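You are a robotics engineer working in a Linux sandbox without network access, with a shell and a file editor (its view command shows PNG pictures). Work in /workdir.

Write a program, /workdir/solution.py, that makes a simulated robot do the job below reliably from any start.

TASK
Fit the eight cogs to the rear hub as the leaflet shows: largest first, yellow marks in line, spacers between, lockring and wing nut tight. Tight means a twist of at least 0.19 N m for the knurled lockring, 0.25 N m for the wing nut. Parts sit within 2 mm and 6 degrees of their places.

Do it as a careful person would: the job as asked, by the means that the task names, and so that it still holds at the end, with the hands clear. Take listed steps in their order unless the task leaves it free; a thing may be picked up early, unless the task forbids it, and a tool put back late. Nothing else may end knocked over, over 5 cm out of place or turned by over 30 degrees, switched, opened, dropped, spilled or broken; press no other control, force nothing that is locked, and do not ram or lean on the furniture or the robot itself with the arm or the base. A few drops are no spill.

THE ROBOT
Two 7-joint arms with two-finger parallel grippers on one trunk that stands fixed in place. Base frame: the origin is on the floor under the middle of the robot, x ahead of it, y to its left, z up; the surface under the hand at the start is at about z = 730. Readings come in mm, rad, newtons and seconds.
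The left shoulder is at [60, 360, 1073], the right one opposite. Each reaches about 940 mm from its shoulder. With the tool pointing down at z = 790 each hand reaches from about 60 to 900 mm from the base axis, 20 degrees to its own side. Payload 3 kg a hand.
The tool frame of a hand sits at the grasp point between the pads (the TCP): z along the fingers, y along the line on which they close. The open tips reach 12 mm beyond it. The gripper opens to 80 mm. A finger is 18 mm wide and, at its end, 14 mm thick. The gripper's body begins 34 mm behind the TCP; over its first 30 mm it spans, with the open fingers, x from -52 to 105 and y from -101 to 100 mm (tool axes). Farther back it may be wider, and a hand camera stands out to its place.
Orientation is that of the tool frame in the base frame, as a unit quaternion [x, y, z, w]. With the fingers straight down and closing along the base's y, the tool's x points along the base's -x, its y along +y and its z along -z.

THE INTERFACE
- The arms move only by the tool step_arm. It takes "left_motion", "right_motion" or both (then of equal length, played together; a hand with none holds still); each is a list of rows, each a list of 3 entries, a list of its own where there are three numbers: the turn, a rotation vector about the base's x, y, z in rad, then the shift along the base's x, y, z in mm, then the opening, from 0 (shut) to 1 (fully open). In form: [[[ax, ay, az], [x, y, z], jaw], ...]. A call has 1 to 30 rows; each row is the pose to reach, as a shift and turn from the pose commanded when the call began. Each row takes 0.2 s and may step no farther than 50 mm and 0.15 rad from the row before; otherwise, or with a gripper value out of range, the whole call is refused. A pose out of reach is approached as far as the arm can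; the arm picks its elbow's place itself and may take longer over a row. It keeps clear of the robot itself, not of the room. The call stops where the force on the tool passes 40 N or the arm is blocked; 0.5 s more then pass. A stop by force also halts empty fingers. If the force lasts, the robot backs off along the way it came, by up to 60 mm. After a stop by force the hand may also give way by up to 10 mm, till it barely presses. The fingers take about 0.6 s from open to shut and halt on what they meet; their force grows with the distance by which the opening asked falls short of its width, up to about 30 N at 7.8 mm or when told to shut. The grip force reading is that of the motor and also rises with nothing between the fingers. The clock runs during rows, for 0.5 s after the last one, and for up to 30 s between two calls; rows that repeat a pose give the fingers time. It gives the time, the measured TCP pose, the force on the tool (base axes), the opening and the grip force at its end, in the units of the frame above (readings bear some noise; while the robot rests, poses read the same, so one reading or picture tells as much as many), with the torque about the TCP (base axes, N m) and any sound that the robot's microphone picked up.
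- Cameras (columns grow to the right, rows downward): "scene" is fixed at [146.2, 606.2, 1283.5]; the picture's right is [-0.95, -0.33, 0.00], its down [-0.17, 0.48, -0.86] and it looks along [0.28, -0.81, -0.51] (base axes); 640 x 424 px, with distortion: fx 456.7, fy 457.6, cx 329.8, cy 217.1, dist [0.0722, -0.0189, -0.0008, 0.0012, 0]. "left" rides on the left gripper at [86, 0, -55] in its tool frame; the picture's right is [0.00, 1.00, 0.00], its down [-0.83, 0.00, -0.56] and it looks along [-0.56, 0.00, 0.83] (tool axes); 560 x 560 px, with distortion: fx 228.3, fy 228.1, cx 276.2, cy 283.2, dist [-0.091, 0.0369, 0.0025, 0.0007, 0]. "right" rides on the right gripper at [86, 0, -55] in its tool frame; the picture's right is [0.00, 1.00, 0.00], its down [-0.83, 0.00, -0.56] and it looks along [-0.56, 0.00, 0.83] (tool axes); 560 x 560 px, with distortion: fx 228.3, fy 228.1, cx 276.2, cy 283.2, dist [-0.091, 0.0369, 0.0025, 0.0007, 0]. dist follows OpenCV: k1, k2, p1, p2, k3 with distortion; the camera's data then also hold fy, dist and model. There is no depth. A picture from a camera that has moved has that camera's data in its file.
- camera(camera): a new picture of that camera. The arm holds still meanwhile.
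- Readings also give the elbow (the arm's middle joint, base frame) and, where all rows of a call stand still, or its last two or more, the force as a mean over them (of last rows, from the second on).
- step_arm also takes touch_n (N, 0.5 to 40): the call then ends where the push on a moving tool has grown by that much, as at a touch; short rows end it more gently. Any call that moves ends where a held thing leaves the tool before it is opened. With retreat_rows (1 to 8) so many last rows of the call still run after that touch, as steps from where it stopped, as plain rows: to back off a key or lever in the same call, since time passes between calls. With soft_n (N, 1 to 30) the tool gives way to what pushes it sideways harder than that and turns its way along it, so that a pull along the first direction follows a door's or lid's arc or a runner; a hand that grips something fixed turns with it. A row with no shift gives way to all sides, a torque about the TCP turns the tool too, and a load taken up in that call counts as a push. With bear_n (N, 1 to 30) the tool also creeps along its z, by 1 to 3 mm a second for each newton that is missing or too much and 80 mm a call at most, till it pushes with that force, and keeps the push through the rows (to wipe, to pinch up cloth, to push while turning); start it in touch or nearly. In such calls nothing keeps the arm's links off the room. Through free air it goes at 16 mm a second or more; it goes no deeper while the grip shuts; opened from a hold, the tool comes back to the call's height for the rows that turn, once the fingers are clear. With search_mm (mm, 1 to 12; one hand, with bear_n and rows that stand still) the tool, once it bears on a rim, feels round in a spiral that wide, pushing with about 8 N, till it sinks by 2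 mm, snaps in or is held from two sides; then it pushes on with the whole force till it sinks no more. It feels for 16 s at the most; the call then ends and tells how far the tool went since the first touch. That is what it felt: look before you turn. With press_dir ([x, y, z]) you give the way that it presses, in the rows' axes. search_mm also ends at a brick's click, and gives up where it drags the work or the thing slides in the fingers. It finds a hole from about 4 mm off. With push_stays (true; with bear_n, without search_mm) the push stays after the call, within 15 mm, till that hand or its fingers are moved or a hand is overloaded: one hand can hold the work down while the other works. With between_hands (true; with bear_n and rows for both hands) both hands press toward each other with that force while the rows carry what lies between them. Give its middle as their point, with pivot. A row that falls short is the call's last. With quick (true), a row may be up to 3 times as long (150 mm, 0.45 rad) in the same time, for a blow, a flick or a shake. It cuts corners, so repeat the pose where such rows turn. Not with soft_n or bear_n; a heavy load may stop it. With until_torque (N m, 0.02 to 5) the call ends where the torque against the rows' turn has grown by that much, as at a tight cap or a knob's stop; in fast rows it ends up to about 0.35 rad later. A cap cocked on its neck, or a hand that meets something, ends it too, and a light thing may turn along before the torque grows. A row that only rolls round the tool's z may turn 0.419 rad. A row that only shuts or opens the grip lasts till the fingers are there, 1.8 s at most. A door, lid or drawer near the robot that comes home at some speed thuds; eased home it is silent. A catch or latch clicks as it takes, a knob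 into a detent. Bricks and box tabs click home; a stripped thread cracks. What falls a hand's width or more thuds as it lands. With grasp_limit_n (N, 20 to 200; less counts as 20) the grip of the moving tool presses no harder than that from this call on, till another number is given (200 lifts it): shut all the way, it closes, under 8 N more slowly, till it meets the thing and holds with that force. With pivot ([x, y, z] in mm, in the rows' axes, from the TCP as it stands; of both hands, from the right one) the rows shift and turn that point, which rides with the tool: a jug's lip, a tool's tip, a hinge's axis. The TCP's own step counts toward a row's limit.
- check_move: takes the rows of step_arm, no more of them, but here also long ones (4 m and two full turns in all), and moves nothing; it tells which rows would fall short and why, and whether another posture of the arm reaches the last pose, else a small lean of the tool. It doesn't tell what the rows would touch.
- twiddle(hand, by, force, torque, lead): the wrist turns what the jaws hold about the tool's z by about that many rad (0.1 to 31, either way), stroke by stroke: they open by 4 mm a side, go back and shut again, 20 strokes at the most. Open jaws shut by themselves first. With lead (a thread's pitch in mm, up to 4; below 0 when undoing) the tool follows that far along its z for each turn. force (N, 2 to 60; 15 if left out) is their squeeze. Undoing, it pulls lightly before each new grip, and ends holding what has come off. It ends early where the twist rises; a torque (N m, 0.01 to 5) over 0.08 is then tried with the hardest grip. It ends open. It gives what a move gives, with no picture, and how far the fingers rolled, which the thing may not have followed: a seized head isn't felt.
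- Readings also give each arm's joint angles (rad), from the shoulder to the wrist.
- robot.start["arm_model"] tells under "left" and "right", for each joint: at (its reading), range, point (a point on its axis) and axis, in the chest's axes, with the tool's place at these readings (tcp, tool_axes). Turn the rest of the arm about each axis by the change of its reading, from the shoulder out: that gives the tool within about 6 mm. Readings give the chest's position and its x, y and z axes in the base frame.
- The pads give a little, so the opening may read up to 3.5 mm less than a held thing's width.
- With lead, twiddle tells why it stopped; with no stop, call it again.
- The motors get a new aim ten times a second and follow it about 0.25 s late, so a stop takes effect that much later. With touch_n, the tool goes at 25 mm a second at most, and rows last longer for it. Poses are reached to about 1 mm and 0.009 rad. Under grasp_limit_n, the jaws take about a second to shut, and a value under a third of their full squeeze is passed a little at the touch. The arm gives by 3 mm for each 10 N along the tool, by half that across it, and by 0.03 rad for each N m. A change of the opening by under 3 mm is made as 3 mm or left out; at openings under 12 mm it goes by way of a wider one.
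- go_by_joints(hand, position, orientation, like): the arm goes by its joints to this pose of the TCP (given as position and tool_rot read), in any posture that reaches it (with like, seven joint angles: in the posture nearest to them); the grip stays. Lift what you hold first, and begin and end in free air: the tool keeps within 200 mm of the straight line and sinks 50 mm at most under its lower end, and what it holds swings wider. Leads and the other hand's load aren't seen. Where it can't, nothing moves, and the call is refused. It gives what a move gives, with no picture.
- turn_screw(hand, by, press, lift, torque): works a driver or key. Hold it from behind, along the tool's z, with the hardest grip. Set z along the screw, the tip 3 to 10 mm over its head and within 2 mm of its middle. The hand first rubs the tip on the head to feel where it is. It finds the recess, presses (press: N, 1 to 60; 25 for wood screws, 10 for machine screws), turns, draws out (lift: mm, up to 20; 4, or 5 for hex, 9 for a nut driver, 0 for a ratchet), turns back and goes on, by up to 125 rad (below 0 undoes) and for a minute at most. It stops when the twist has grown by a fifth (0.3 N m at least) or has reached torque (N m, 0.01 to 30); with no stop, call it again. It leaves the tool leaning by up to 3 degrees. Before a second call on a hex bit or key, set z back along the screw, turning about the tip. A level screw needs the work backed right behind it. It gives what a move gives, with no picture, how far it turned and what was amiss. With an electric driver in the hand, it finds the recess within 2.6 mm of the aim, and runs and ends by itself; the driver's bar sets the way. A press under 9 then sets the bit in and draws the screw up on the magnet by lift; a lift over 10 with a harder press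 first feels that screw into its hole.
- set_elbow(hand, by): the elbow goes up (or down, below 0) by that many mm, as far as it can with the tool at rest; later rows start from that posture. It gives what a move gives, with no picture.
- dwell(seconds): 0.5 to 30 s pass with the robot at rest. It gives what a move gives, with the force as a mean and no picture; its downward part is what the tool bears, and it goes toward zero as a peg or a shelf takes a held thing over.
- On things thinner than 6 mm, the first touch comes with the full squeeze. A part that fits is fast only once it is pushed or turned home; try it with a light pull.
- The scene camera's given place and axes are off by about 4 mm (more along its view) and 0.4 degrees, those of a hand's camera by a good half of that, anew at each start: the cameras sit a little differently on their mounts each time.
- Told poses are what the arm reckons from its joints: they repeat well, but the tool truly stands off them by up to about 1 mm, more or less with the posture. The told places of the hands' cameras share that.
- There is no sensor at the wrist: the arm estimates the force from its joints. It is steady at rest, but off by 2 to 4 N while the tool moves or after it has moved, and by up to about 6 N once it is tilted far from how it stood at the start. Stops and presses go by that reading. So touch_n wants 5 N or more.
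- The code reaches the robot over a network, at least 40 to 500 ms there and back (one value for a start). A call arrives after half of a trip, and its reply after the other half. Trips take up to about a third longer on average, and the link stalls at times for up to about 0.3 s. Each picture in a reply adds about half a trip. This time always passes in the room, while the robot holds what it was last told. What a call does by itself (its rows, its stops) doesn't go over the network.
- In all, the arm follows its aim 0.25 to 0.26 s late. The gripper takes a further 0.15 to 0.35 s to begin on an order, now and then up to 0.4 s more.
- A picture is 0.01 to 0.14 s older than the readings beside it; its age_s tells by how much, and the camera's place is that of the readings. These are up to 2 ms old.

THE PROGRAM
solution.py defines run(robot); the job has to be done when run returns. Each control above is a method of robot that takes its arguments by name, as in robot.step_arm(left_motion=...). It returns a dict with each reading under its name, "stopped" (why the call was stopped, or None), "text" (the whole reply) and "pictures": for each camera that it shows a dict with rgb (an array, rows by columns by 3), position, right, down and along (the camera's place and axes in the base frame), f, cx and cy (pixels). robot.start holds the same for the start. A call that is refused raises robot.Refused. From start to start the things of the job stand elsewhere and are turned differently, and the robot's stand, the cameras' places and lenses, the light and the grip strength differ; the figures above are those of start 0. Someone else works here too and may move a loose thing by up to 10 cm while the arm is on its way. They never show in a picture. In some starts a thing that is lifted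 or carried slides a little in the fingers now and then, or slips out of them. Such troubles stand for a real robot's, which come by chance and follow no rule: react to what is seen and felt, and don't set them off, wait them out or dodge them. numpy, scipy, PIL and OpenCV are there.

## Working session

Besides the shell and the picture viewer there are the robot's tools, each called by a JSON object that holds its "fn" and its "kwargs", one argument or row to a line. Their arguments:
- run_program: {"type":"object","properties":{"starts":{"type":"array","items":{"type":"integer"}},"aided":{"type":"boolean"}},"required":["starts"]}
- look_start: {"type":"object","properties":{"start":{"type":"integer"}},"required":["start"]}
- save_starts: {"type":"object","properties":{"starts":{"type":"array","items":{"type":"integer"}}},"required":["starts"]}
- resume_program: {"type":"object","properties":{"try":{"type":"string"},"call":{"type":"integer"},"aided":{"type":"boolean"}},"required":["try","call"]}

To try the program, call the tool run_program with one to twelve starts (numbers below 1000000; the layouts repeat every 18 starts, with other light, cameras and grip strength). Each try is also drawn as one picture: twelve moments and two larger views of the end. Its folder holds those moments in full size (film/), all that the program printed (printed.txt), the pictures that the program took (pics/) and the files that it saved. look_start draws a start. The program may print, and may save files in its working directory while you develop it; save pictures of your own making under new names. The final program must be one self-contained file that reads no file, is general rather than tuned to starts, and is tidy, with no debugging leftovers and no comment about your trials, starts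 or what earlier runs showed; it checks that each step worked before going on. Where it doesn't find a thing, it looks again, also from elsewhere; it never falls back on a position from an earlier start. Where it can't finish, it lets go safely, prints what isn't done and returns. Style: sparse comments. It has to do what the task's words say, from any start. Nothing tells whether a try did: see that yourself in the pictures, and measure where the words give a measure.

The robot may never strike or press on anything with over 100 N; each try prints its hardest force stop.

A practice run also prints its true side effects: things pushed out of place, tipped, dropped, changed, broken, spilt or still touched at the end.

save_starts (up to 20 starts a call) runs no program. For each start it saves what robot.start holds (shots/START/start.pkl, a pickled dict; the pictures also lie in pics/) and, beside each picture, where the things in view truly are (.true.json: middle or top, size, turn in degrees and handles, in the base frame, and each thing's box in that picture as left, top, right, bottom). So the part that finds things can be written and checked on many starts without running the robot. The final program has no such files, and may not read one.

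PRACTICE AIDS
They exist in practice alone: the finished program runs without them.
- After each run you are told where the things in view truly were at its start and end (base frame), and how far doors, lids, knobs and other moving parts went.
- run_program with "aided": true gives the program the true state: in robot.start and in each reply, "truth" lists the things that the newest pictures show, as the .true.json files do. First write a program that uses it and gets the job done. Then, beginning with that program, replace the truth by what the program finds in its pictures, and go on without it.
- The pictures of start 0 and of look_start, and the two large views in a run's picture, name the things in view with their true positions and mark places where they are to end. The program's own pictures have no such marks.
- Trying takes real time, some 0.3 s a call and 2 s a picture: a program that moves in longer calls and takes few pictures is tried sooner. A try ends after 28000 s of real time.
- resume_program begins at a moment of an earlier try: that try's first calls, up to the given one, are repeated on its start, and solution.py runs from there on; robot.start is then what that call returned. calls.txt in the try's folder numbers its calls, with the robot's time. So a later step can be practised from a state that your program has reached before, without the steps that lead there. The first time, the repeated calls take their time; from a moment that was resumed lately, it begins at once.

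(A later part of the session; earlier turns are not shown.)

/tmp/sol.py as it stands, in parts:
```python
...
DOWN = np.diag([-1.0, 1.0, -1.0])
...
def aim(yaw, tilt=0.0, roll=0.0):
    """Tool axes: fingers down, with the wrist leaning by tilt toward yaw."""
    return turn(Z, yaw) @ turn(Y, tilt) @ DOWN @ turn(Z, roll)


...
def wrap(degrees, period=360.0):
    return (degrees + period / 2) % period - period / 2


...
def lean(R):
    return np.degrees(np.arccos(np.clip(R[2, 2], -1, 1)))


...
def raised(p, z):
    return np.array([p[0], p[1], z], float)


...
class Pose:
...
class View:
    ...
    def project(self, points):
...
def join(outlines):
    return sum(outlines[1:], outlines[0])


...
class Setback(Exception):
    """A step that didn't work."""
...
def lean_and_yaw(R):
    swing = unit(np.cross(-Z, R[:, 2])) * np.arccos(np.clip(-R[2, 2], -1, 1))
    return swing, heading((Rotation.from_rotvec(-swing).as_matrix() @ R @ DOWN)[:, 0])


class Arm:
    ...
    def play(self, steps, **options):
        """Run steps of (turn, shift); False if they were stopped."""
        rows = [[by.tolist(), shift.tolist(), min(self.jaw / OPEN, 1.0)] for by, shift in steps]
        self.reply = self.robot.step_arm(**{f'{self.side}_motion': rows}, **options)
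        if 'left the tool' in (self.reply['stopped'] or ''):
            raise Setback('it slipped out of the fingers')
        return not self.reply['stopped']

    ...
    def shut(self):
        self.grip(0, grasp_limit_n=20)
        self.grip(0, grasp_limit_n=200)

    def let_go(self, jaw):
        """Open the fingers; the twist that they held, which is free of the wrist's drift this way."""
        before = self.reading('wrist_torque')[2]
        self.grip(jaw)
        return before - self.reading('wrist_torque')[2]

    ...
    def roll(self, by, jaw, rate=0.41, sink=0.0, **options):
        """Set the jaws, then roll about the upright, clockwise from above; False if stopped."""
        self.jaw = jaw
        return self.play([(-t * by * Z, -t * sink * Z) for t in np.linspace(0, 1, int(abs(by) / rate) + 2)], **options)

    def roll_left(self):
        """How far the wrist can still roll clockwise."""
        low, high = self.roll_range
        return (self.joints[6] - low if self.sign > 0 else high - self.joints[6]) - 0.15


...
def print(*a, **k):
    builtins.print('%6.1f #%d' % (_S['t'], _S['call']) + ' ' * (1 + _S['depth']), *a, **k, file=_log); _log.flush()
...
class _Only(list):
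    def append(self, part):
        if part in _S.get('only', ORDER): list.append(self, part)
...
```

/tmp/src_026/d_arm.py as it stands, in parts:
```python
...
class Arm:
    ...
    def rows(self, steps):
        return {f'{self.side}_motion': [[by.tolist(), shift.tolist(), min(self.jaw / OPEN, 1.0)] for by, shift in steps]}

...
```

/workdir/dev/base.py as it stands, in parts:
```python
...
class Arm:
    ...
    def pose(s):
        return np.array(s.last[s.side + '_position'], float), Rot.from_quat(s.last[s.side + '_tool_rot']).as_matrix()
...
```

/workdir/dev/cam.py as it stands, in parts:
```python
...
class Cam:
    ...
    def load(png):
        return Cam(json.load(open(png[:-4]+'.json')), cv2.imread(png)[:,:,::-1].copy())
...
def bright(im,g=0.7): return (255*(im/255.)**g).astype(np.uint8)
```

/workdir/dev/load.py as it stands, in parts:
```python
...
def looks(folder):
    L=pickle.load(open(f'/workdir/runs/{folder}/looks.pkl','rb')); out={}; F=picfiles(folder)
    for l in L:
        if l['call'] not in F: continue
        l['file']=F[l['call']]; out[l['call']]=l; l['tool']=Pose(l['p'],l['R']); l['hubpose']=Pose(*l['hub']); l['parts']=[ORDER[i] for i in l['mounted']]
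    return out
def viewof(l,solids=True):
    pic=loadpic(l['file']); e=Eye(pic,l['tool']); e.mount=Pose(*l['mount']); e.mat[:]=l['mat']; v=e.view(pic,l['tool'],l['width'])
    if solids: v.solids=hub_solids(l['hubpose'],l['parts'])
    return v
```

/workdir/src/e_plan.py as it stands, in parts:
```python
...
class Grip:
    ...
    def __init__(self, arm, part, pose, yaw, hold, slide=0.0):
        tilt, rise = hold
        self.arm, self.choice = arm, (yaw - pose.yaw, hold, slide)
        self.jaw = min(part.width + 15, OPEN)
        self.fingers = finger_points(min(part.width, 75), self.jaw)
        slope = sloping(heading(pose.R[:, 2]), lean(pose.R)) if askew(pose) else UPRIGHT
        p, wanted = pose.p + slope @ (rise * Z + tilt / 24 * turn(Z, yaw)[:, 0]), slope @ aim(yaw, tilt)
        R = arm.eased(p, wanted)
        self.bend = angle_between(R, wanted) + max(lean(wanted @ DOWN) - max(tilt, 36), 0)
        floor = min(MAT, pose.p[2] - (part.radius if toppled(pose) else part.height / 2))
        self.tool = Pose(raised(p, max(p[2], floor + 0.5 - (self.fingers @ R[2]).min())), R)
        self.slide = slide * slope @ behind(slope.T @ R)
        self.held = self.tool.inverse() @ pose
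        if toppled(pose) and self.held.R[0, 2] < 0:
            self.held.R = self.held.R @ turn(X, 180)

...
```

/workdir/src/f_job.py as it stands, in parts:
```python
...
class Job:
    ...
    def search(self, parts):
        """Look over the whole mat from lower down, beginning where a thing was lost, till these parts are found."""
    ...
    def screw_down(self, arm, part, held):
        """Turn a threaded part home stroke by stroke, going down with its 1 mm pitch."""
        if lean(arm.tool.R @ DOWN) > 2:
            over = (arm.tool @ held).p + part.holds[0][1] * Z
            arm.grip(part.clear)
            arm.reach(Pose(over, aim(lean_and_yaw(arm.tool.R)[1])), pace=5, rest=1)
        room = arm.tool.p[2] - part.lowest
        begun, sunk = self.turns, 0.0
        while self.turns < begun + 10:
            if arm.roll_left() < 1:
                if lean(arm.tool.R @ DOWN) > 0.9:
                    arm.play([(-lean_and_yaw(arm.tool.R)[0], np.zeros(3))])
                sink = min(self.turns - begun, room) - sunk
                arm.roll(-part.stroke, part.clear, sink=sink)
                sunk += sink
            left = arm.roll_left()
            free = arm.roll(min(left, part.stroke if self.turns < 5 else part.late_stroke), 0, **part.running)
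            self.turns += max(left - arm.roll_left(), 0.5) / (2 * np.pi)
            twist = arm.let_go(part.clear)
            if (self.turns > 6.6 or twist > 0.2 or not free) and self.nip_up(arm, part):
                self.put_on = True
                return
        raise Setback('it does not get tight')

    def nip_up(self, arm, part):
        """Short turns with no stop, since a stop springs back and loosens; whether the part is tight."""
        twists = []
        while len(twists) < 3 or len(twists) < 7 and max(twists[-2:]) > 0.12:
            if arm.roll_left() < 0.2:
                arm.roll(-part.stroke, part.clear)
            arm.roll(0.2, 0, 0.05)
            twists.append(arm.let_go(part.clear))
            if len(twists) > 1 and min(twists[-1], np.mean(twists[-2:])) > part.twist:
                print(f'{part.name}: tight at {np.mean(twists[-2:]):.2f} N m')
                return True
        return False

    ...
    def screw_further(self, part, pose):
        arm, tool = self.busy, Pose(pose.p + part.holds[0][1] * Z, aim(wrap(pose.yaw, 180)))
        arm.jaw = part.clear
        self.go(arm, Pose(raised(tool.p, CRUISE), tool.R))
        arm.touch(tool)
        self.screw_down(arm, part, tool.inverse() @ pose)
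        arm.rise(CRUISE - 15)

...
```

```bash
cd /workdir; for a in "035_start90 372 377" "035_start90 532 536" "035_start91 143 147" "035_start94 121 127" "035_start84 429 435"; do echo "== $a"; dev/lg $a 260 | grep -vE "spot_hub|YELLOW|! (line|thread)|let_go"; done
```

```text
== 035_start90 372 377
 620.2 #372 . l 9 445.3 -53.6 770.9 y-24.8 t0.1 w 66.0 g 0.0 F [-0.6, -0.5, 1.7] Tz 0.06 q7 0.6 {touch_n: 8} 
 622.4 #373 . l 3 445.5 -53.2 770.9 y-24.8 t0.1 w 50.6 g 20.3 F [-0.3, -0.6, 0.6] Tz 0.07 q7 0.6 {grasp_limit_n: 20} 
 623.6 #374 . l 3 445.5 -53.2 770.9 y-24.8 t0.1 w 50.4 g 34.1 F [-0.2, -0.6, 0.9] Tz 0.07 q7 0.6 {grasp_limit_n: 200} 
 625.1 #375 . l 4 445.6 -53.1 787.2 y-24.8 t0.1 w 50.4 g 34.3 F [-1.1, -1.0, -0.8] Tz -0.15 q7 0.6 
 626.9 #376 . r 6 481.2 -499.0 980.0 y-89.6 t33.9 w 80.1 g 0.1 F [-2.1, -2.3, -2.1] Tz -0.06 q7 0.8 
 628.5 #377 . l 4 445.7 -53.7 931.6 y-24.8 t0.2 w 0.0 g 24.1 F [-0.5, 0.0, -0.7] Tz -0.2 q7 0.5 [STOP 4 (left hand): the held thing left the tool]
 628.5 #377 ! mount it slipped out of the fingers
 628.5 #377 12-tooth cog: it slipped out of the fingers
== 035_start90 532 536
 926.7 #532 pin wing nut 0.77 P(322.8 -435.3 745.0 y-56.4 l0.0) true []
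 926.7 #532 < approach Grip(right 323.3 -435.9 756.0 y-56.4 t20.0 ((20, 11.0), 0))
 929.3 #533 . r 9 323.3 -436.3 755.8 y-56.4 t20.3 w 35.4 g 0.1 F [-1.3, -1.0, -1.7] Tz -0.09 q7 0.1 {touch_n: 8} 
 931.7 #534 . r 3 323.5 -435.8 755.8 y-56.4 t20.1 w 19.4 g 20.9 F [-1.9, -0.4, -3.4] Tz -0.08 q7 0.1 {grasp_limit_n: 20} 
 932.9 #535 . r 3 323.5 -435.8 755.8 y-56.4 t20.1 w 18.9 g 35.4 F [-1.9, -0.4, -3.4] Tz -0.09 q7 0.1 {grasp_limit_n: 200} 
 934.6 #536 . r 4 323.8 -435.5 771.9 y-56.4 t20.1 w 8.6 g 0.2 F [-0.6, -2.2, -1.1] Tz -0.12 q7 0.1 [STOP 4 (right hand): the held thing left the tool]
 934.6 #536 ! take it slipped out of the fingers
 934.6 #536 ! mount it slipped out of the fingers
 934.6 #536 wing nut: it slipped out of the fingers
== 035_start91 143 147
 255.0 #143 . l 4 559.8 151.4 785.4 y90.2 t34.0 w 70.3 g 30.0 F [1.4, 2.0, -2.6] Tz -0.05 q7 0.8 
 256.0 #144 . r 2 479.9 -190.8 949.9 y-90.3 t33.9 w 80.0 g 0.0 F [-0.8, 2.0, -0.8] Tz 0.3 q7 1.1 
 257.7 #145 . r 5 480.2 -292.8 980.0 y-89.8 t33.7 w 80.0 g 0.0 F [-1.0, 0.7, -0.8] Tz 0.02 q7 1.0 
 259.1 #146 . l 4 559.6 151.4 932.6 y90.2 t34.1 w 70.3 g 29.8 F [0.6, 1.1, -3.7] Tz -0.15 q7 1.2 
 261.1 #147 . l 6 515.0 -2.4 933.9 y61.2 t33.9 w 0.0 g 22.6 F [0.0, 2.3, -1.9] Tz 0.07 q7 1.1 [heard: thud, STOP 5 (left hand): the held thing left the tool]
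 261.1 #147 ! mount it slipped out of the fingers
 261.1 #147 17-tooth cog: it slipped out of the fingers
== 035_start94 121 127
 246.0 #121 . l 8 339.8 247.7 769.7 y74.7 t34.1 w 80.0 g 0.0 F [-0.3, -2.3, -1.2] Tz 0.03 q7 0.2 {touch_n: 8} 
 247.7 #122 . l 3 339.6 247.5 769.7 y74.8 t34.1 w 78.5 g 18.6 F [-0.4, -2.2, -1.2] Tz 0.02 q7 0.2 {grasp_limit_n: 20} 
 249.2 #123 . l 3 339.6 247.5 769.7 y74.8 t34.1 w 78.3 g 30.5 F [-0.4, -2.2, -1.1] Tz 0.03 q7 0.2 {grasp_limit_n: 200} 
 250.9 #124 . l 4 339.9 247.3 785.6 y74.8 t34.1 w 78.3 g 29.9 F [2.8, -0.8, -2.6] Tz -0.14 q7 0.3 
 252.2 #125 . r 2 480.0 -192.0 950.0 y-90.2 t34.1 w 80.0 g 0.1 F [-0.5, 1.7, -2.7] Tz -0.12 q7 1.1 
 254.1 #126 . r 5 480.3 -284.5 980.3 y-90.2 t34.1 w 80.0 g 0.1 F [1.3, 2.3, -0.1] Tz -0.07 q7 1.0 
 255.9 #127 . l 4 339.7 247.5 932.9 y75.1 t33.9 w 68.5 g 0.0 F [0.8, -1.4, -0.2] Tz -0.06 q7 0.8 [heard: thud, STOP 4 (left hand): the held thing left the tool]
 255.9 #127 ! mount it slipped out of the fingers
 255.9 #127 19-tooth cog: it slipped out of the fingers
== 035_start84 429 435
 743.6 #429 . l 3 492.5 -63.6 898.2 y106.9 t1.3 w 50.2 g 0.1 F [5.8, 14.1, 14.1] Tz -0.44 q7 -3.1 
 743.6 #429 > nip_up left lockring
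 746.2 #430 . l 6 486.2 -67.7 891.8 y95.6 t1.3 w 0.0 g 29.0 F [13.0, -9.3, 24.4] Tz 0.34 q7 -3.3 
 748.9 #431 . l 3 492.2 -64.9 897.0 y95.4 t1.3 w 51.5 g 0.1 F [6.2, 7.3, 9.9] Tz -0.36 q7 -3.3 
 751.3 #432 . l 6 486.3 -67.3 891.5 y84.2 t1.4 w 0.0 g 29.3 F [14.8, -8.1, 25.3] Tz 0.35 q7 -3.5 
 753.8 #433 . l 3 490.7 -68.7 897.0 y84.5 t1.7 w 51.5 g 0.0 F [5.9, -1.8, 9.1] Tz 0.07 q7 -3.5 
 753.8 #433 lockring: tight at 0.49 N m
 753.8 #433 < nip_up True
 753.8 #433 < screw_down None
 754.6 #434 . l 1 482.5 -63.3 916.4 y84.3 t0.7 w 51.8 g 0.0 F [6.0, -2.7, -1.7] Tz 0.18 q7 -3.5 
 754.6 #434 ! mount the arm was held up
 754.6 #434 lockring: the arm was held up
 756.4 #435 . l 3 483.7 -63.3 916.9 y84.7 t0.9 w 63.4 g 0.1 F [5.5, -3.1, -0.3] Tz 0.2 q7 -3.5 
```

```bash
cd /workdir; dev/lg 035_start84 402 436 200 | grep -vE "spot_hub|YELLOW|! (line|thread)" | sed -E 's/ g [0-9.]+ F/ F/'
```

```text
 653.1 #402 . l 7 481.7 -64.8 942.0 y-0.2 t0.3 w 39.7 F [1.4, -2.5, 0.4] Tz -0.03 q7 0.9 
 653.1 #403 < in_hand P(480.3 -64.4 932.5 y-0.2 l0.3) q 0.79 true []
 656.0 #404 . l 11 481.4 -65.0 888.5 y0.3 t0.3 w 39.7 F [1.0, -0.1, 0.4] Tz 0.18 q7 1.0 {touch_n: 8} 
 657.0 #405 . l 2 481.5 -65.0 888.5 y-0.1 t0.4 w 39.7 F [-0.5, 3.7, -0.7] Tz 0.07 q7 1.0 
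 674.2 #406 . l 3 481.6 -64.9 888.4 y-3.2 t0.5 w 39.7 F [0.7, -0.4, 7.9] Tz 0.07 q7 0.9 FEEL [0.1, 0.1, -0.1]]
 674.2 #406 < deep_enough True P(480.2 -64.5 878.9 y-3.2 l0.5)
 674.2 #406 > screw_down left lockring P(1.4 0.3 9.5 y-180.0 l180.0)
 677.1 #407 . l 12 479.6 -63.3 887.9 y104.8 t0.6 w 39.7 F [-5.9, 4.5, 10.7] Tz 0.05 q7 -3.1 
 679.3 #408 . l 3 479.6 -63.3 887.9 y104.8 t0.5 w 51.8 F [0.4, -1.7, 0.9] Tz 0.06 q7 -3.1 
 679.3 #408 < let_go -0.01
 682.5 #409 . l 13 481.2 -63.3 883.4 y9.1 t0.5 w 51.8 F [0.8, -0.4, 0.3] Tz 0.04 q7 1.1 
 686.2 #410 . l 13 479.5 -63.9 882.8 y106.0 t0.5 w 39.7 F [-2.2, -4.0, 0.2] Tz 0.24 q7 -3.1 
 687.8 #411 . l 3 481.1 -63.8 883.6 y106.0 t0.5 w 51.8 F [0.2, -1.4, -0.4] Tz 0.09 q7 -3.1 
 687.8 #411 < let_go 0.15
 690.9 #412 . l 13 481.4 -63.5 883.2 y9.8 t0.6 w 51.8 F [-1.5, -1.7, 1.1] Tz -0.06 q7 1.1 
 694.5 #413 . l 13 479.7 -63.6 882.2 y106.1 t0.5 w 40.0 F [-3.8, -0.9, 0.0] Tz 0.14 q7 -3.1 
 696.0 #414 . l 3 480.9 -63.8 882.3 y106.1 t0.5 w 51.8 F [0.2, -0.2, -0.1] Tz 0.01 q7 -3.1 
 696.0 #414 < let_go 0.13
 699.4 #415 . l 13 480.9 -63.9 882.3 y9.4 t0.7 w 51.8 F [1.2, -1.8, -0.5] Tz 0.14 q7 1.1 
 702.9 #416 . l 13 479.5 -63.7 881.5 y106.6 t0.7 w 40.0 F [-3.1, -1.6, 0.9] Tz 0.05 q7 -3.1 
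 704.3 #417 . l 3 481.2 -63.7 881.8 y106.6 t0.6 w 51.8 F [-2.2, -1.4, -0.1] Tz 0.04 q7 -3.1 
 704.3 #417 < let_go 0.01
 707.4 #418 . l 13 480.9 -64.1 881.4 y10.6 t0.7 w 51.8 F [0.0, -1.1, 1.4] Tz -0.04 q7 1.1 
 711.0 #419 . l 13 479.9 -63.6 881.0 y106.7 t0.6 w 39.7 F [-0.9, -0.6, 1.2] Tz 0.07 q7 -3.1 
 712.5 #420 . l 3 480.8 -63.9 880.8 y106.7 t0.6 w 51.8 F [0.3, -0.6, -0.6] Tz -0.04 q7 -3.1 
 712.5 #420 < let_go 0.11
 715.7 #421 . l 13 481.1 -63.6 880.6 y10.9 t0.7 w 51.8 F [0.9, -1.6, 0.3] Tz -0.13 q7 1.1 
 719.3 #422 . l 13 479.8 -63.3 880.5 y106.7 t0.4 w 39.7 F [-2.1, -0.8, 1.4] Tz -0.13 q7 -3.1 
 720.8 #423 . l 3 480.9 -63.8 880.5 y106.7 t0.8 w 51.8 F [0.7, -0.2, -0.7] Tz 0.04 q7 -3.1 
 720.8 #423 < let_go -0.17
 724.1 #424 . l 13 481.1 -63.6 880.3 y10.3 t0.7 w 51.8 F [0.4, -1.5, 1.1] Tz 0.02 q7 1.1 
 727.7 #425 . l 13 479.5 -63.1 880.3 y107.0 t0.3 w 39.7 F [-3.2, 0.6, 2.2] Tz 0.03 q7 -3.1 
 729.7 #426 . l 3 479.5 -63.1 880.3 y106.8 t0.3 w 51.8 F [0.1, -0.8, -0.8] Tz -0.01 q7 -3.1 
 729.7 #426 < let_go 0.04
 733.0 #427 . l 13 480.7 -63.7 879.7 y10.6 t0.3 w 51.8 F [0.9, -1.6, 3.0] Tz 0.23 q7 1.1 
 740.9 #428 . l 13 485.4 -69.0 893.4 y107.0 t1.4 w 0.0 F [10.3, -10.6, 27.7] Tz -0.04 q7 -3.1 
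 743.6 #429 . l 3 492.5 -63.6 898.2 y106.9 t1.3 w 50.2 F [5.8, 14.1, 14.1] Tz -0.44 q7 -3.1 
 743.6 #429 < let_go 0.40
 743.6 #429 > nip_up left lockring
 746.2 #430 . l 6 486.2 -67.7 891.8 y95.6 t1.3 w 0.0 F [13.0, -9.3, 24.4] Tz 0.34 q7 -3.3 
 748.9 #431 . l 3 492.2 -64.9 897.0 y95.4 t1.3 w 51.5 F [6.2, 7.3, 9.9] Tz -0.36 q7 -3.3 
 748.9 #431 < let_go 0.70
 751.3 #432 . l 6 486.3 -67.3 891.5 y84.2 t1.4 w 0.0 F [14.8, -8.1, 25.3] Tz 0.35 q7 -3.5 
 753.8 #433 . l 3 490.7 -68.7 897.0 y84.5 t1.7 w 51.5 F [5.9, -1.8, 9.1] Tz 0.07 q7 -3.5 
 753.8 #433 < let_go 0.28
 753.8 #433 lockring: tight at 0.49 N m
 753.8 #433 < nip_up True
 753.8 #433 < screw_down None
 754.6 #434 . l 1 482.5 -63.3 916.4 y84.3 t0.7 w 51.8 F [6.0, -2.7, -1.7] Tz 0.18 q7 -3.5 
 754.6 #434 ! mount the arm was held up
 754.6 #434 lockring: the arm was held up
 756.4 #435 . l 3 483.7 -63.3 916.9 y84.7 t0.9 w 63.4 F [5.5, -3.1, -0.3] Tz 0.2 q7 -3.5 
 757.6 #436 . l 3 480.4 -63.7 950.0 y83.8 t0.3 w 63.7 F [0.3, -1.9, 0.8] Tz 0.12 q7 -3.5 
```

```bash
cd /workdir; cat > /tmp/t4.py <<'E'
exec(open('/workdir/dev/load.py').read())
def crop(v,p,box=110,scale=3):
    m=np.clip(v.project(np.array(p,float)).astype(int),box//2,560-box//2); lo,hi=m-box//2,m+box//2
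    return cv2.resize(bright(v.rgb[lo[1]:hi[1],lo[0]:hi[0]],0.6),None,fx=scale,fy=scale,interpolation=cv2.INTER_CUBIC)
L=looks('035_start97'); ks=[k for k in L if 400<k<470]; print(ks)
ims=[crop(viewof(L[406]),(622,-102,740)),crop(viewof(L[435]),(580,-15,925),165,2)]+[crop(viewof(L[k]),(580,-15,866),165,2) for k in ks if 440<k<448][:1]
L=looks('035_start84'); ks=[k for k in L if 380<k<460]; print(ks)
ims2=[crop(viewof(L[k]),(480,-66,868),165,2) for k in ([k for k in ks if k<392][-1],[k for k in ks if k>434][0])]
last=list(L)[-1]; ims2.append(crop(viewof(L[last]),(480,-66,875),165,2))
cv2.imwrite('/tmp/o.png',np.vstack([np.hstack(ims),np.hstack(ims2)])[:,:,::-1])
E
python3 /tmp/t4.py; grep -E "CHECK 12|YELLOW" runs/035_start97/log.txt | tail -6
```

```text
[403, 406, 417, 425, 433, 435, 445, 450, 458, 460]
[381, 390, 394, 401, 403, 443, 447, 454, 456]
 566.5 #334      YELLOW 0 2.37 2.37
 676.5 #391    CHECK 12-tooth cog 0.06 dz 0.7 []
 681.8 #396    CHECK 12-tooth cog 0.14 dz 1.9 []
 745.4 #433      YELLOW 0 2.45 2.45
 747.8 #435      YELLOW 0 2.18 2.18
 769.0 #445    CHECK 12-tooth cog 0.73 dz 0.6 []Traceback (most recent call last):
  File "/tmp/t4.py", line 10, in <module>
    cv2.imwrite('/tmp/o.png',np.vstack([np.hstack(ims),np.hstack(ims2)])[:,:,::-1])
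                                        ~~~~~~~~~^^^^^
    return _nx.concatenate(arrs, 1, dtype=dtype, casting=casting)
           ~~~~~~~~~~~~~~~^^^^^^^^^^^^^^^^^^^^^^^^^^^^^^^^^^^^^^^
ValueError: all the input array dimensions except for the concatenation axis must match exactly, but along dimension 0, the array at index 0 has size 330 and the array at index 1 has size 328
```

View /tmp/o.png

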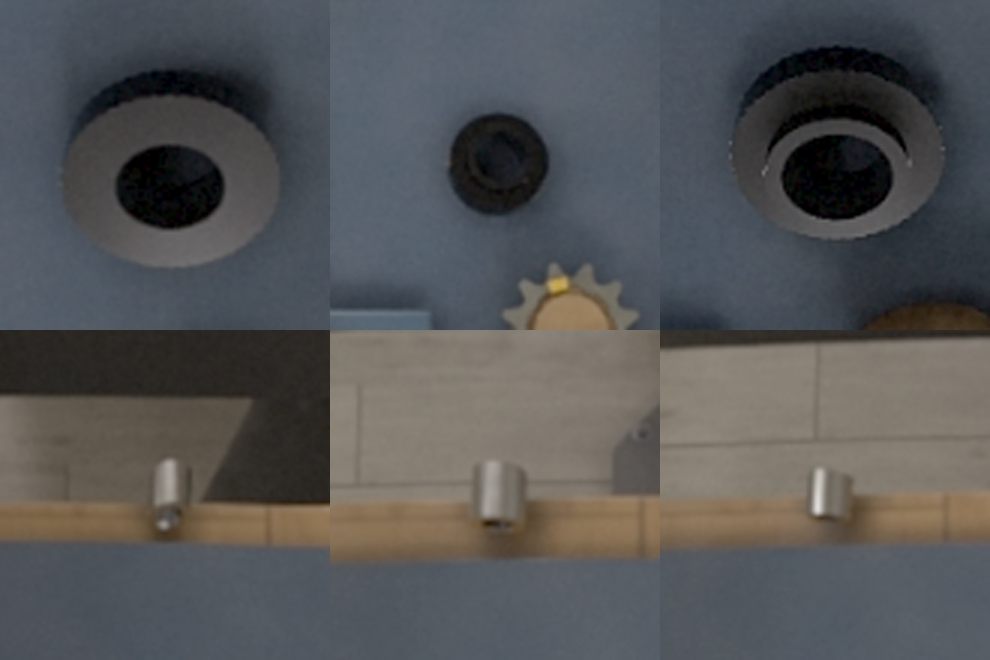

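```bash
cd /workdir; sed -i 's/,165,2)/,110,3)/g' /tmp/t4.py; python3 /tmp/t4.py; dev/lg 035_start97 458 492 230 | grep -vE "YELLOW|! (line|thread)" | sed -E 's/ g [0-9.]+ F/ F/; s/\[stops so far: 1, the hardest at 40 N\]//; s/stops so far: ., the hardest at .. N,?//'
```

```text
[403, 406, 417, 425, 433, 435, 445, 450, 458, 460]
[381, 390, 394, 401, 403, 443, 447, 454, 456]
 790.1 #458 < in_hand P(652.4 -15.8 932.4 y-0.0 l0.3) q 0.69 true []
 790.1 #458 < spot_hub True P(579.5 -15.3 870.5 y-179.8 l0.0) agree 0.39
 792.5 #459 . l 7 578.8 -15.4 940.4 y0.0 t0.4 w 39.8 F [0.2, 0.1, 0.3] Tz 0.07 q7 0.7 
 792.5 #460 < in_hand P(579.2 -15.4 930.9 y0.0 l0.4) q 0.74 true []
 792.5 #460 < spot_hub True P(579.5 -15.3 870.6 y-179.8 l0.0) agree 0.43
 795.7 #461 . l 11 578.8 -15.7 889.5 y0.0 t0.2 w 39.8 F [-1.5, 1.3, 0.3] Tz 0.13 q7 0.8 {touch_n: 8} 
 796.8 #462 . l 2 579.6 -15.2 889.8 y0.0 t0.2 w 39.7 F [-1.0, 1.0, 0.1] Tz 0.1 q7 0.8 
 814.0 #463 . l 3 578.8 -15.4 887.6 y-2.6 t0.3 w 39.7 F [-3.2, 2.1, 8.5] Tz 0.06 q7 0.7 FEEL [-0.4, -0.3, 0.0], ]
 814.0 #463 < deep_enough True P(579.1 -15.5 878.1 y-2.6 l0.3)
 814.0 #463 > screw_down left lockring P(-0.3 -0.0 9.5 y180.0 l180.0)
 817.1 #464 . l 12 579.4 -15.6 886.6 y116.7 t0.5 w 39.7 F [-0.7, 1.9, 7.6] Tz 0.12 q7 -3.1 
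 819.3 #465 . l 3 579.4 -15.6 886.6 y116.7 t0.5 w 51.7 F [-0.5, -0.4, 0.4] Tz 0.13 q7 -3.1 
 819.3 #465 < let_go -0.01
 822.6 #466 . l 13 579.2 -14.7 883.5 y20.4 t0.5 w 51.7 F [-0.5, 0.0, 0.1] Tz 0.05 q7 1.1 
 827.0 #467 . l 13 579.2 -15.6 882.5 y118.4 t0.5 w 39.8 F [0.4, -1.0, -0.1] Tz -0.02 q7 -3.1 
 829.4 #468 . l 3 578.8 -15.1 883.1 y118.4 t0.5 w 51.8 F [0.2, -0.3, -0.2] Tz 0.03 q7 -3.1 
 829.4 #468 < let_go -0.05
 832.6 #469 . l 13 579.1 -15.5 882.6 y22.6 t0.5 w 51.8 F [1.3, -0.1, 0.3] Tz 0.11 q7 1.1 
 836.4 #470 . l 13 579.6 -15.6 881.8 y118.6 t0.6 w 40.0 F [3.3, -3.2, 0.5] Tz 0.09 q7 -3.1 
 838.3 #471 . l 3 579.6 -15.6 881.8 y118.4 t0.5 w 52.0 F [-1.2, -0.1, 0.5] Tz 0.04 q7 -3.1 
 838.3 #471 < let_go 0.05
 841.5 #472 . l 13 578.5 -15.8 881.9 y22.6 t0.3 w 52.0 F [-1.0, 1.0, 0.1] Tz 0.12 q7 1.1 
 845.2 #473 . l 13 579.3 -15.9 881.1 y118.5 t0.5 w 39.8 F [3.1, -2.6, 0.9] Tz 0.08 q7 -3.1 
 847.1 #474 . l 3 579.3 -15.9 881.1 y118.3 t0.4 w 51.8 F [0.0, 0.4, 0.7] Tz 0.09 q7 -3.1 
 847.1 #474 < let_go -0.01
 850.3 #475 . l 13 579.6 -14.8 881.2 y22.8 t0.5 w 51.8 F [0.5, 0.9, 0.8] Tz 0.1 q7 1.1 
 854.0 #476 . l 13 578.9 -15.1 880.6 y118.9 t0.2 w 39.8 F [-1.0, 0.2, 0.5] Tz 0.04 q7 -3.1 
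 855.6 #477 . l 3 578.8 -15.1 880.6 y118.9 t0.2 w 51.8 F [-0.6, 0.4, 0.2] Tz 0.04 q7 -3.1 
 855.6 #477 < let_go 0.00
 858.9 #478 . l 13 578.7 -14.9 880.7 y22.8 t0.6 w 51.8 F [-1.2, -0.9, -0.4] Tz 0.1 q7 1.1 
 866.9 #479 . l 13 571.7 -22.5 884.9 y119.5 t0.6 w 38.5 F [-16.2, -8.2, 10.6] Tz 0.17 q7 -3.1 
 869.3 #480 . l 3 569.2 -24.6 883.1 y119.6 t0.5 w 52.2 F [0.0, -0.5, -0.4] Tz -0.02 q7 -3.1 
 869.3 #480 < let_go 0.19
 872.7 #481 . l 13 582.1 2.4 894.9 y-75.0 t1.1 w 52.1 F [-0.8, 8.5, -6.6] Tz -0.22 q7 -0.5 [ STOP 10 (left hand): the force on the tool passed its limit at 50 N (the readings are from aft
 875.9 #482 . l 9 585.0 3.3 897.8 y114.7 t1.1 w 0.0 F [5.9, 7.8, 5.1] Tz 0.11 q7 -3.2 []
 878.0 #483 . l 3 583.2 4.2 896.9 y115.2 t1.3 w 52.3 F [-3.8, 3.9, -1.2] Tz -0.1 q7 -3.2 []
 878.0 #483 < let_go 0.21
 878.0 #483 > nip_up left lockring
 880.5 #484 . l 6 582.6 4.3 896.1 y103.3 t1.1 w 0.0 F [-0.4, 8.9, 1.8] Tz 0.05 q7 -3.4 []
 883.2 #485 . l 3 582.2 6.2 895.9 y103.8 t1.1 w 51.6 F [-0.5, -0.1, 0.1] Tz 0.0 q7 -3.4 []
 883.2 #485 < let_go 0.05
 886.5 #486 . l 13 581.4 -0.0 895.7 y6.8 t1.1 w 51.6 F [-0.8, 0.0, 0.2] Tz 0.06 q7 0.8 []
 889.1 #487 . l 6 579.3 -7.2 898.9 y-5.0 t1.9 w 9.2 F [-3.1, -12.4, 1.4] Tz 0.15 q7 0.6 []
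 892.1 #488 . l 3 576.9 -9.9 897.0 y-5.3 t1.4 w 51.5 F [0.0, 0.2, -0.3] Tz -0.01 q7 0.6 []
 892.1 #488 < let_go 0.16
 894.3 #489 . l 6 582.5 -1.2 896.8 y-16.6 t0.9 w 0.0 F [4.7, -2.5, -1.5] Tz 0.16 q7 0.4 []
 897.0 #490 . l 3 583.0 -1.6 896.5 y-16.6 t1.1 w 52.1 F [-0.7, 0.3, -0.6] Tz 0.06 q7 0.4 []
 897.0 #490 < let_go 0.10
 899.3 #491 . l 6 582.8 -1.9 897.5 y-27.5 t0.7 w 0.0 F [4.4, -3.0, 0.1] Tz 0.17 q7 0.2 []
 901.6 #492 . l 3 582.7 -0.9 897.6 y-27.7 t0.5 w 52.0 F [0.8, 0.7, 0.5] Tz 0.09 q7 0.2 []
 901.6 #492 < let_go 0.08
 901.6 #492 < nip_up False
```

View /tmp/o.png

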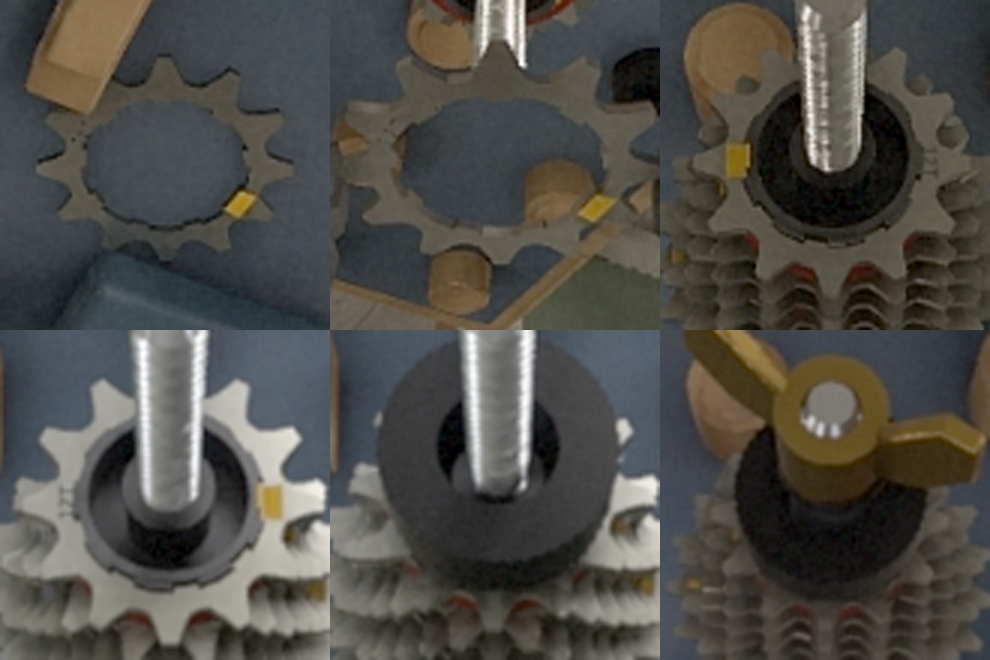

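```bash
cd /workdir; cat > dev/strokes.py <<'E'
import re,glob,sys,numpy as np
for d in sorted(x for r in sys.argv[1:] for x in glob.glob(f'/workdir/runs/{r}*')):
    out=[];on=False;feel=''
    for l in open(d+'/log.txt'):
        if 'search_mm' in l: feel='T' if 'sank' not in l and 'stopped' not in l else 's'
        if '> screw_down' in l: on=True; name='L' if 'lockring' in l else 'N'; rows=[]; f=feel; continue
        if on and re.search(r'[<!] screw_down',l):
            on=False; a=np.array(rows); shut=a[a[:,4]>5]
            if len(shut)==0: continue
            off=np.hypot(*(a[:,:2]-np.median(a[:,:2],0)).T).max()
            out.append(f'{name}{f} z {a[0,2]:.1f}>{a[-1,2]:.1f} min {a[:,2].min():.1f} w {shut[:,3].min():.1f}-{shut[:,3].max():.1f} off {off:.1f}')
        m=re.search(r'\. [lr] step \d+ (\S+) (\S+) (\S+) y\S+ t\S+ w (\S+) g (\S+)',l)
        if on and m: rows.append([float(x) for x in m.groups()])
    print(d.split('/')[-1],' | '.join(out))
E
python3 dev/strokes.py 030 035 | cut -c1-150
```

```text
030_start72 Ls z 886.5>883.4 min 882.8 w 39.6-40.0 off 0.8 | Ns z 915.1>906.6 min 906.5 w 19.1-19.4 off 0.9
030_start73 Ls z 887.4>883.7 min 883.0 w 39.9-40.1 off 1.2 | Ns z 915.9>906.8 min 906.7 w 18.9-19.7 off 0.8
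030_start74 Ls z 888.2>883.3 min 883.3 w 40.0-40.0 off 1.3 | Ns z 915.7>907.2 min 907.2 w 19.1-19.8 off 1.5
030_start75 LT z 887.7>881.5 min 880.6 w 39.8-40.2 off 2.3 | Ns z 915.8>907.6 min 907.6 w 19.2-19.6 off 1.2
030_start76 Ls z 887.5>883.8 min 882.6 w 39.6-40.0 off 1.0 | Ns z 912.5>906.9 min 906.9 w 18.7-19.1 off 0.9
030_start77 
030_start78 Ls z 886.7>890.5 min 883.1 w 0.0-39.9 off 11.3 | Ns z 913.4>907.6 min 907.5 w 19.1-19.1 off 1.0
030_start79 LT z 887.7>891.5 min 880.7 w 0.0-40.0 off 17.8
030_start80 Ls z 887.2>883.4 min 882.4 w 39.6-39.8 off 0.7 | Ns z 915.4>907.2 min 907.0 w 18.9-19.1 off 1.1
030_start81 Ls z 887.8>883.8 min 883.0 w 39.8-40.2 off 1.4 | Ns z 915.0>906.2 min 906.0 w 19.1-19.5 off 0.9
030_start82 Ls z 887.7>884.0 min 882.9 w 39.9-40.2 off 1.3 | Ns z 913.5>908.1 min 907.8 w 19.2-19.9 off 0.7
030_start83 LT z 886.3>880.3 min 880.2 w 39.6-39.9 off 1.2 | Ns z 916.1>907.3 min 907.3 w 18.8-19.1 off 1.1
035_start84 LT z 887.9>897.0 min 879.7 w 0.0-40.0 off 11.6 | Ns z 913.2>907.8 min 907.8 w 18.9-19.2 off 1.2
035_start85 Ls z 886.7>883.3 min 882.3 w 39.8-39.8 off 1.7 | Ns z 916.4>906.9 min 906.7 w 19.0-19.4 off 2.4
035_start86 LT z 887.1>883.9 min 882.9 w 39.6-39.9 off 2.3 | Ns z 913.2>907.5 min 907.5 w 18.8-19.2 off 1.2
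035_start87 Ls z 887.4>883.7 min 882.7 w 39.6-39.9 off 1.3 | Ns z 915.9>907.5 min 907.4 w 18.9-19.2 off 1.2
035_start88 LT z 886.8>881.1 min 880.6 w 39.9-40.3 off 0.9 | Ns z 915.8>907.8 min 907.7 w 19.1-19.8 off 1.2
035_start89 Ls z 887.8>882.8 min 882.3 w 39.6-39.9 off 1.6 | Ns z 915.5>907.1 min 907.0 w 19.0-19.2 off 0.9
035_start90 Ls z 887.6>883.2 min 883.1 w 39.6-39.8 off 1.2 | Ns z 912.2>906.7 min 906.6 w 18.7-19.4 off 2.1
035_start91 Ls z 886.9>884.0 min 882.3 w 39.7-39.9 off 1.9 | Ns z 915.2>906.5 min 906.5 w 18.9-19.3 off 1.0
035_start92 Ls z 888.0>883.8 min 882.9 w 39.8-40.3 off 2.2 | Ns z 915.9>907.7 min 907.2 w 19.1-20.0 off 1.2
035_start93 Ls z 885.9>883.6 min 882.2 w 39.6-39.8 off 0.8 | NT z 916.0>906.9 min 906.2 w 18.6-19.1 off 1.5
035_start94 Ls z 888.1>883.7 min 883.2 w 39.7-39.9 off 0.7 | Ns z 915.2>907.4 min 907.0 w 19.0-19.5 off 0.8
035_start97 LT z 886.6>897.3 min 880.6 w 0.0-40.0 off 23.8
```

```bash
cd /workdir; python3 - <<'E'
p='src/f_job.py'; s=open(p).read()
def rep(a,b):
    global s
    assert s.count(a)==1,(a,s.count(a)); s=s.replace(a,b)
rep("""        room = arm.tool.p[2] - part.lowest
        begun, sunk = self.turns, 0.0
        while self.turns < begun + 10:
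            if arm.roll_left() < 1:
                if lean(arm.tool.R @ DOWN) > 0.9:
                    arm.play([(-lean_and_yaw(arm.tool.R)[0], np.zeros(3))])
                sink = min(self.turns - begun, room) - sunk
                arm.roll(-part.stroke, part.clear, sink=sink)
                sunk += sink
            left = arm.roll_left()
            free = arm.roll(min(left, part.stroke if self.turns < 5 else part.late_stroke), 0, **part.running)
            self.turns += max(left - arm.roll_left(), 0.5) / (2 * np.pi)
            twist = arm.let_go(part.clear)
            if (self.turns > 6.6 or twist > 0.2 or not free) and self.nip_up(arm, part):
                self.put_on = True
                return
        raise Setback('it does not get tight')
""","""        top, begun = arm.tool.p[2], self.turns
        while self.turns < begun + 10:
            if arm.roll_left() < 1:
                if lean(arm.tool.R @ DOWN) > 0.9:
                    arm.play([(-lean_and_yaw(arm.tool.R)[0], np.zeros(3))])
                height = max(top - (self.turns - begun), part.lowest)
                arm.roll(-part.stroke, part.clear, sink=arm.tool.p[2] - height)
            by = np.clip(2 * np.pi * (5 - self.turns), part.late_stroke, part.stroke)
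            free, twist = self.stroke(arm, part, min(by, arm.roll_left()), **part.running)
            if (self.turns > 6.6 or twist > 0.2 or not free) and self.nip_up(arm, part):
                self.put_on = True
                return
        raise Setback('it does not get tight')

    def stroke(self, arm, part, by, **options):
        \"\"\"Grip, turn and let go; whether the turn ran to its end, and the twist that was held then.\"\"\"
        start, left = arm.tool.p, arm.roll_left()
        self.turns += 0.02
        free = arm.roll(by, 0, **options)
        self.turns += max(left - arm.roll_left(), 0.2) / (2 * np.pi) - 0.02
        if abs(arm.width - part.width) > 3 or np.linalg.norm(arm.tool.p - start) > 6:
            raise Setback('the fingers lost their hold on it')
        return free, arm.let_go(part.clear)
""")
rep("""        self.turns += 0.02
        free = arm.roll(by, 0, **options)
        self.turns += max(left - arm.roll_left(), 0.2) / (2 * np.pi) - 0.02
""","""        try:
            free = arm.roll(by, 0, **options)
        finally:
            self.turns += max(left - arm.roll_left(), 0.2) / (2 * np.pi)
""")
rep("""            arm.roll(0.2, 0, 0.05)
            twists.append(arm.let_go(part.clear))
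""","""            twists.append(self.stroke(arm, part, 0.2, rate=0.05)[1])
""")
rep("""        arm, tool = self.busy, Pose(pose.p + part.holds[0][1] * Z, aim(wrap(pose.yaw, 180)))
""","""        arm = self.busy
        tool = Pose(raised(pose.p, max(pose.p[2] + part.holds[0][1], part.lowest)), aim(wrap(pose.yaw, 180)))
""")
open(p,'w').write(s)
p='src/e_plan.py'; s=open(p).read()
rep("""        self.tool = Pose(raised(p, max(p[2], floor + 0.5 - (self.fingers @ R[2]).min())), R)
""","""        tips = floor + (0.5 if part.height > 5 else -0.5)  # for a thin part they have to brush the mat
        self.tool = Pose(raised(p, max(p[2], tips - (self.fingers @ R[2]).min())), R)
""")
open(p,'w').write(s)
E
python3 - <<'E'
import re,glob
# angle turned when the first high twist was met
for d in sorted(glob.glob('/workdir/runs/035*')):
    on=False;o=[];q=None;tot=0
    for l in open(d+'/log.txt'):
        if '> screw_down' in l and 'lockring' in l: on=True
        if on and re.search(r'[<!] screw_down',l): break
        m=re.search(r'\. [lr] step (\d+) .* w (\S+) g (\S+) .* q .* (\S+) ([{\[].*)?$',l.rstrip()+' ')
        m=re.search(r'\. [lr] step (\d+) .* w (\S+) g (\S+) F .* q ((?:-?[\d.]+ ){7})',l)
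        if m:
            q7=float(m[4].split()[-1])
            if on and float(m[3])>5 and q is not None: tot+=abs(q7-q)/6.283
            q=q7
        if on and '< let_go' in l and tot>4.5: o.append('%.1f:%s'%(tot,l.split('let_go')[1].split()[0]))
    print(d[-2:],' '.join(o[:9]))
E
```

```text
84 4.6:0.04 5.3:0.40 5.3:0.70 5.4:0.28
85 4.7:-0.01 5.3:0.03 5.5:0.23 5.6:0.59 5.6:0.42
86 4.6:0.02 5.3:0.00 5.5:0.08 5.7:0.48 5.8:0.45 5.8:0.38
87 4.7:-0.06 5.3:0.00 5.5:0.16 5.7:0.16 6.0:0.25 6.0:0.24 6.0:0.44
88 4.6:0.02 5.3:0.01 5.5:0.26 5.6:0.13 5.6:0.31
89 4.8:-0.01 5.4:-0.03 5.7:0.64 5.7:0.22 5.7:0.53
90 4.8:-0.10 5.5:-0.01 5.7:0.20 5.9:0.19 6.1:0.25 6.1:0.38 6.2:0.49
91 4.7:0.03 5.3:-0.01 5.5:0.01 5.7:0.21 5.8:0.17 5.8:0.25
92 4.7:0.02 5.3:0.04 5.5:0.14 5.7:0.07 6.0:0.25 6.0:0.19 6.0:0.36
93 4.6:-0.01 5.3:0.05 5.5:0.77 5.5:0.17 5.6:0.40
94 4.6:0.04 5.3:-0.05 5.5:0.00 5.7:0.22 5.8:0.41 5.8:0.19 5.8:0.40
97 4.5:0.08 5.0:0.16 5.7:0.05 5.9:0.07 6.1:-0.07 6.3:0.23 6.4:0.12 6.4:0.08 6.4:0.21
```

```bash
cd /workdir; ls; ls src dev; wc -l src/*; cat dev/build.sh; cat dev/mk
```

```text
dev
pics
runs
shots
solution.py
src
start0
dev:
base.py
build.sh
bundle.py
cam.py
drops.py
ev
exp1.py
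exp2.py
exp3.py
exp4.py
exp5.py
exp6.py
exp7.py
exp8.py
fit.py
foot.pkl
kin.py
lg
load.py
mk
mont.py
p.py
plan_0.py
plan_a.py
pnp.py
pr
sm
strokes.py
survey.py

src:
a_head.py
b_vision.py
c_parts.py
d_arm.py
e_plan.py
f_job.py
z_log.py
   87 src/a_head.py
  266 src/b_vision.py
  401 src/c_parts.py
  173 src/d_arm.py
   97 src/e_plan.py
  531 src/f_job.py
  109 src/z_log.py
 1664 total
#!/bin/bash
# build.sh [clean | expfile]
cd /workdir
cat src/[a-y]_*.py > /tmp/sol.py
if [ "$1" != clean ]; then
python3 - "$1" <<'P'
import sys
z=open('/workdir/src/z_log.py').read()
if sys.argv[1]: z=z.replace('#EXP',open(sys.argv[1]).read())
open('/tmp/sol.py','a').write(z)
P
fi
python3 -m py_compile /tmp/sol.py && cp /tmp/sol.py solution.py && wc -l solution.py
#!/bin/bash
# mk planfile : dev build with deliberate drops
cd /workdir
python3 -c "
import sys
open('/tmp/exp.py','w').write(open('dev/exp8.py').read().replace('#PLAN', open('$1').read() if '$1' else ''))"
dev/build.sh /tmp/exp.py
```

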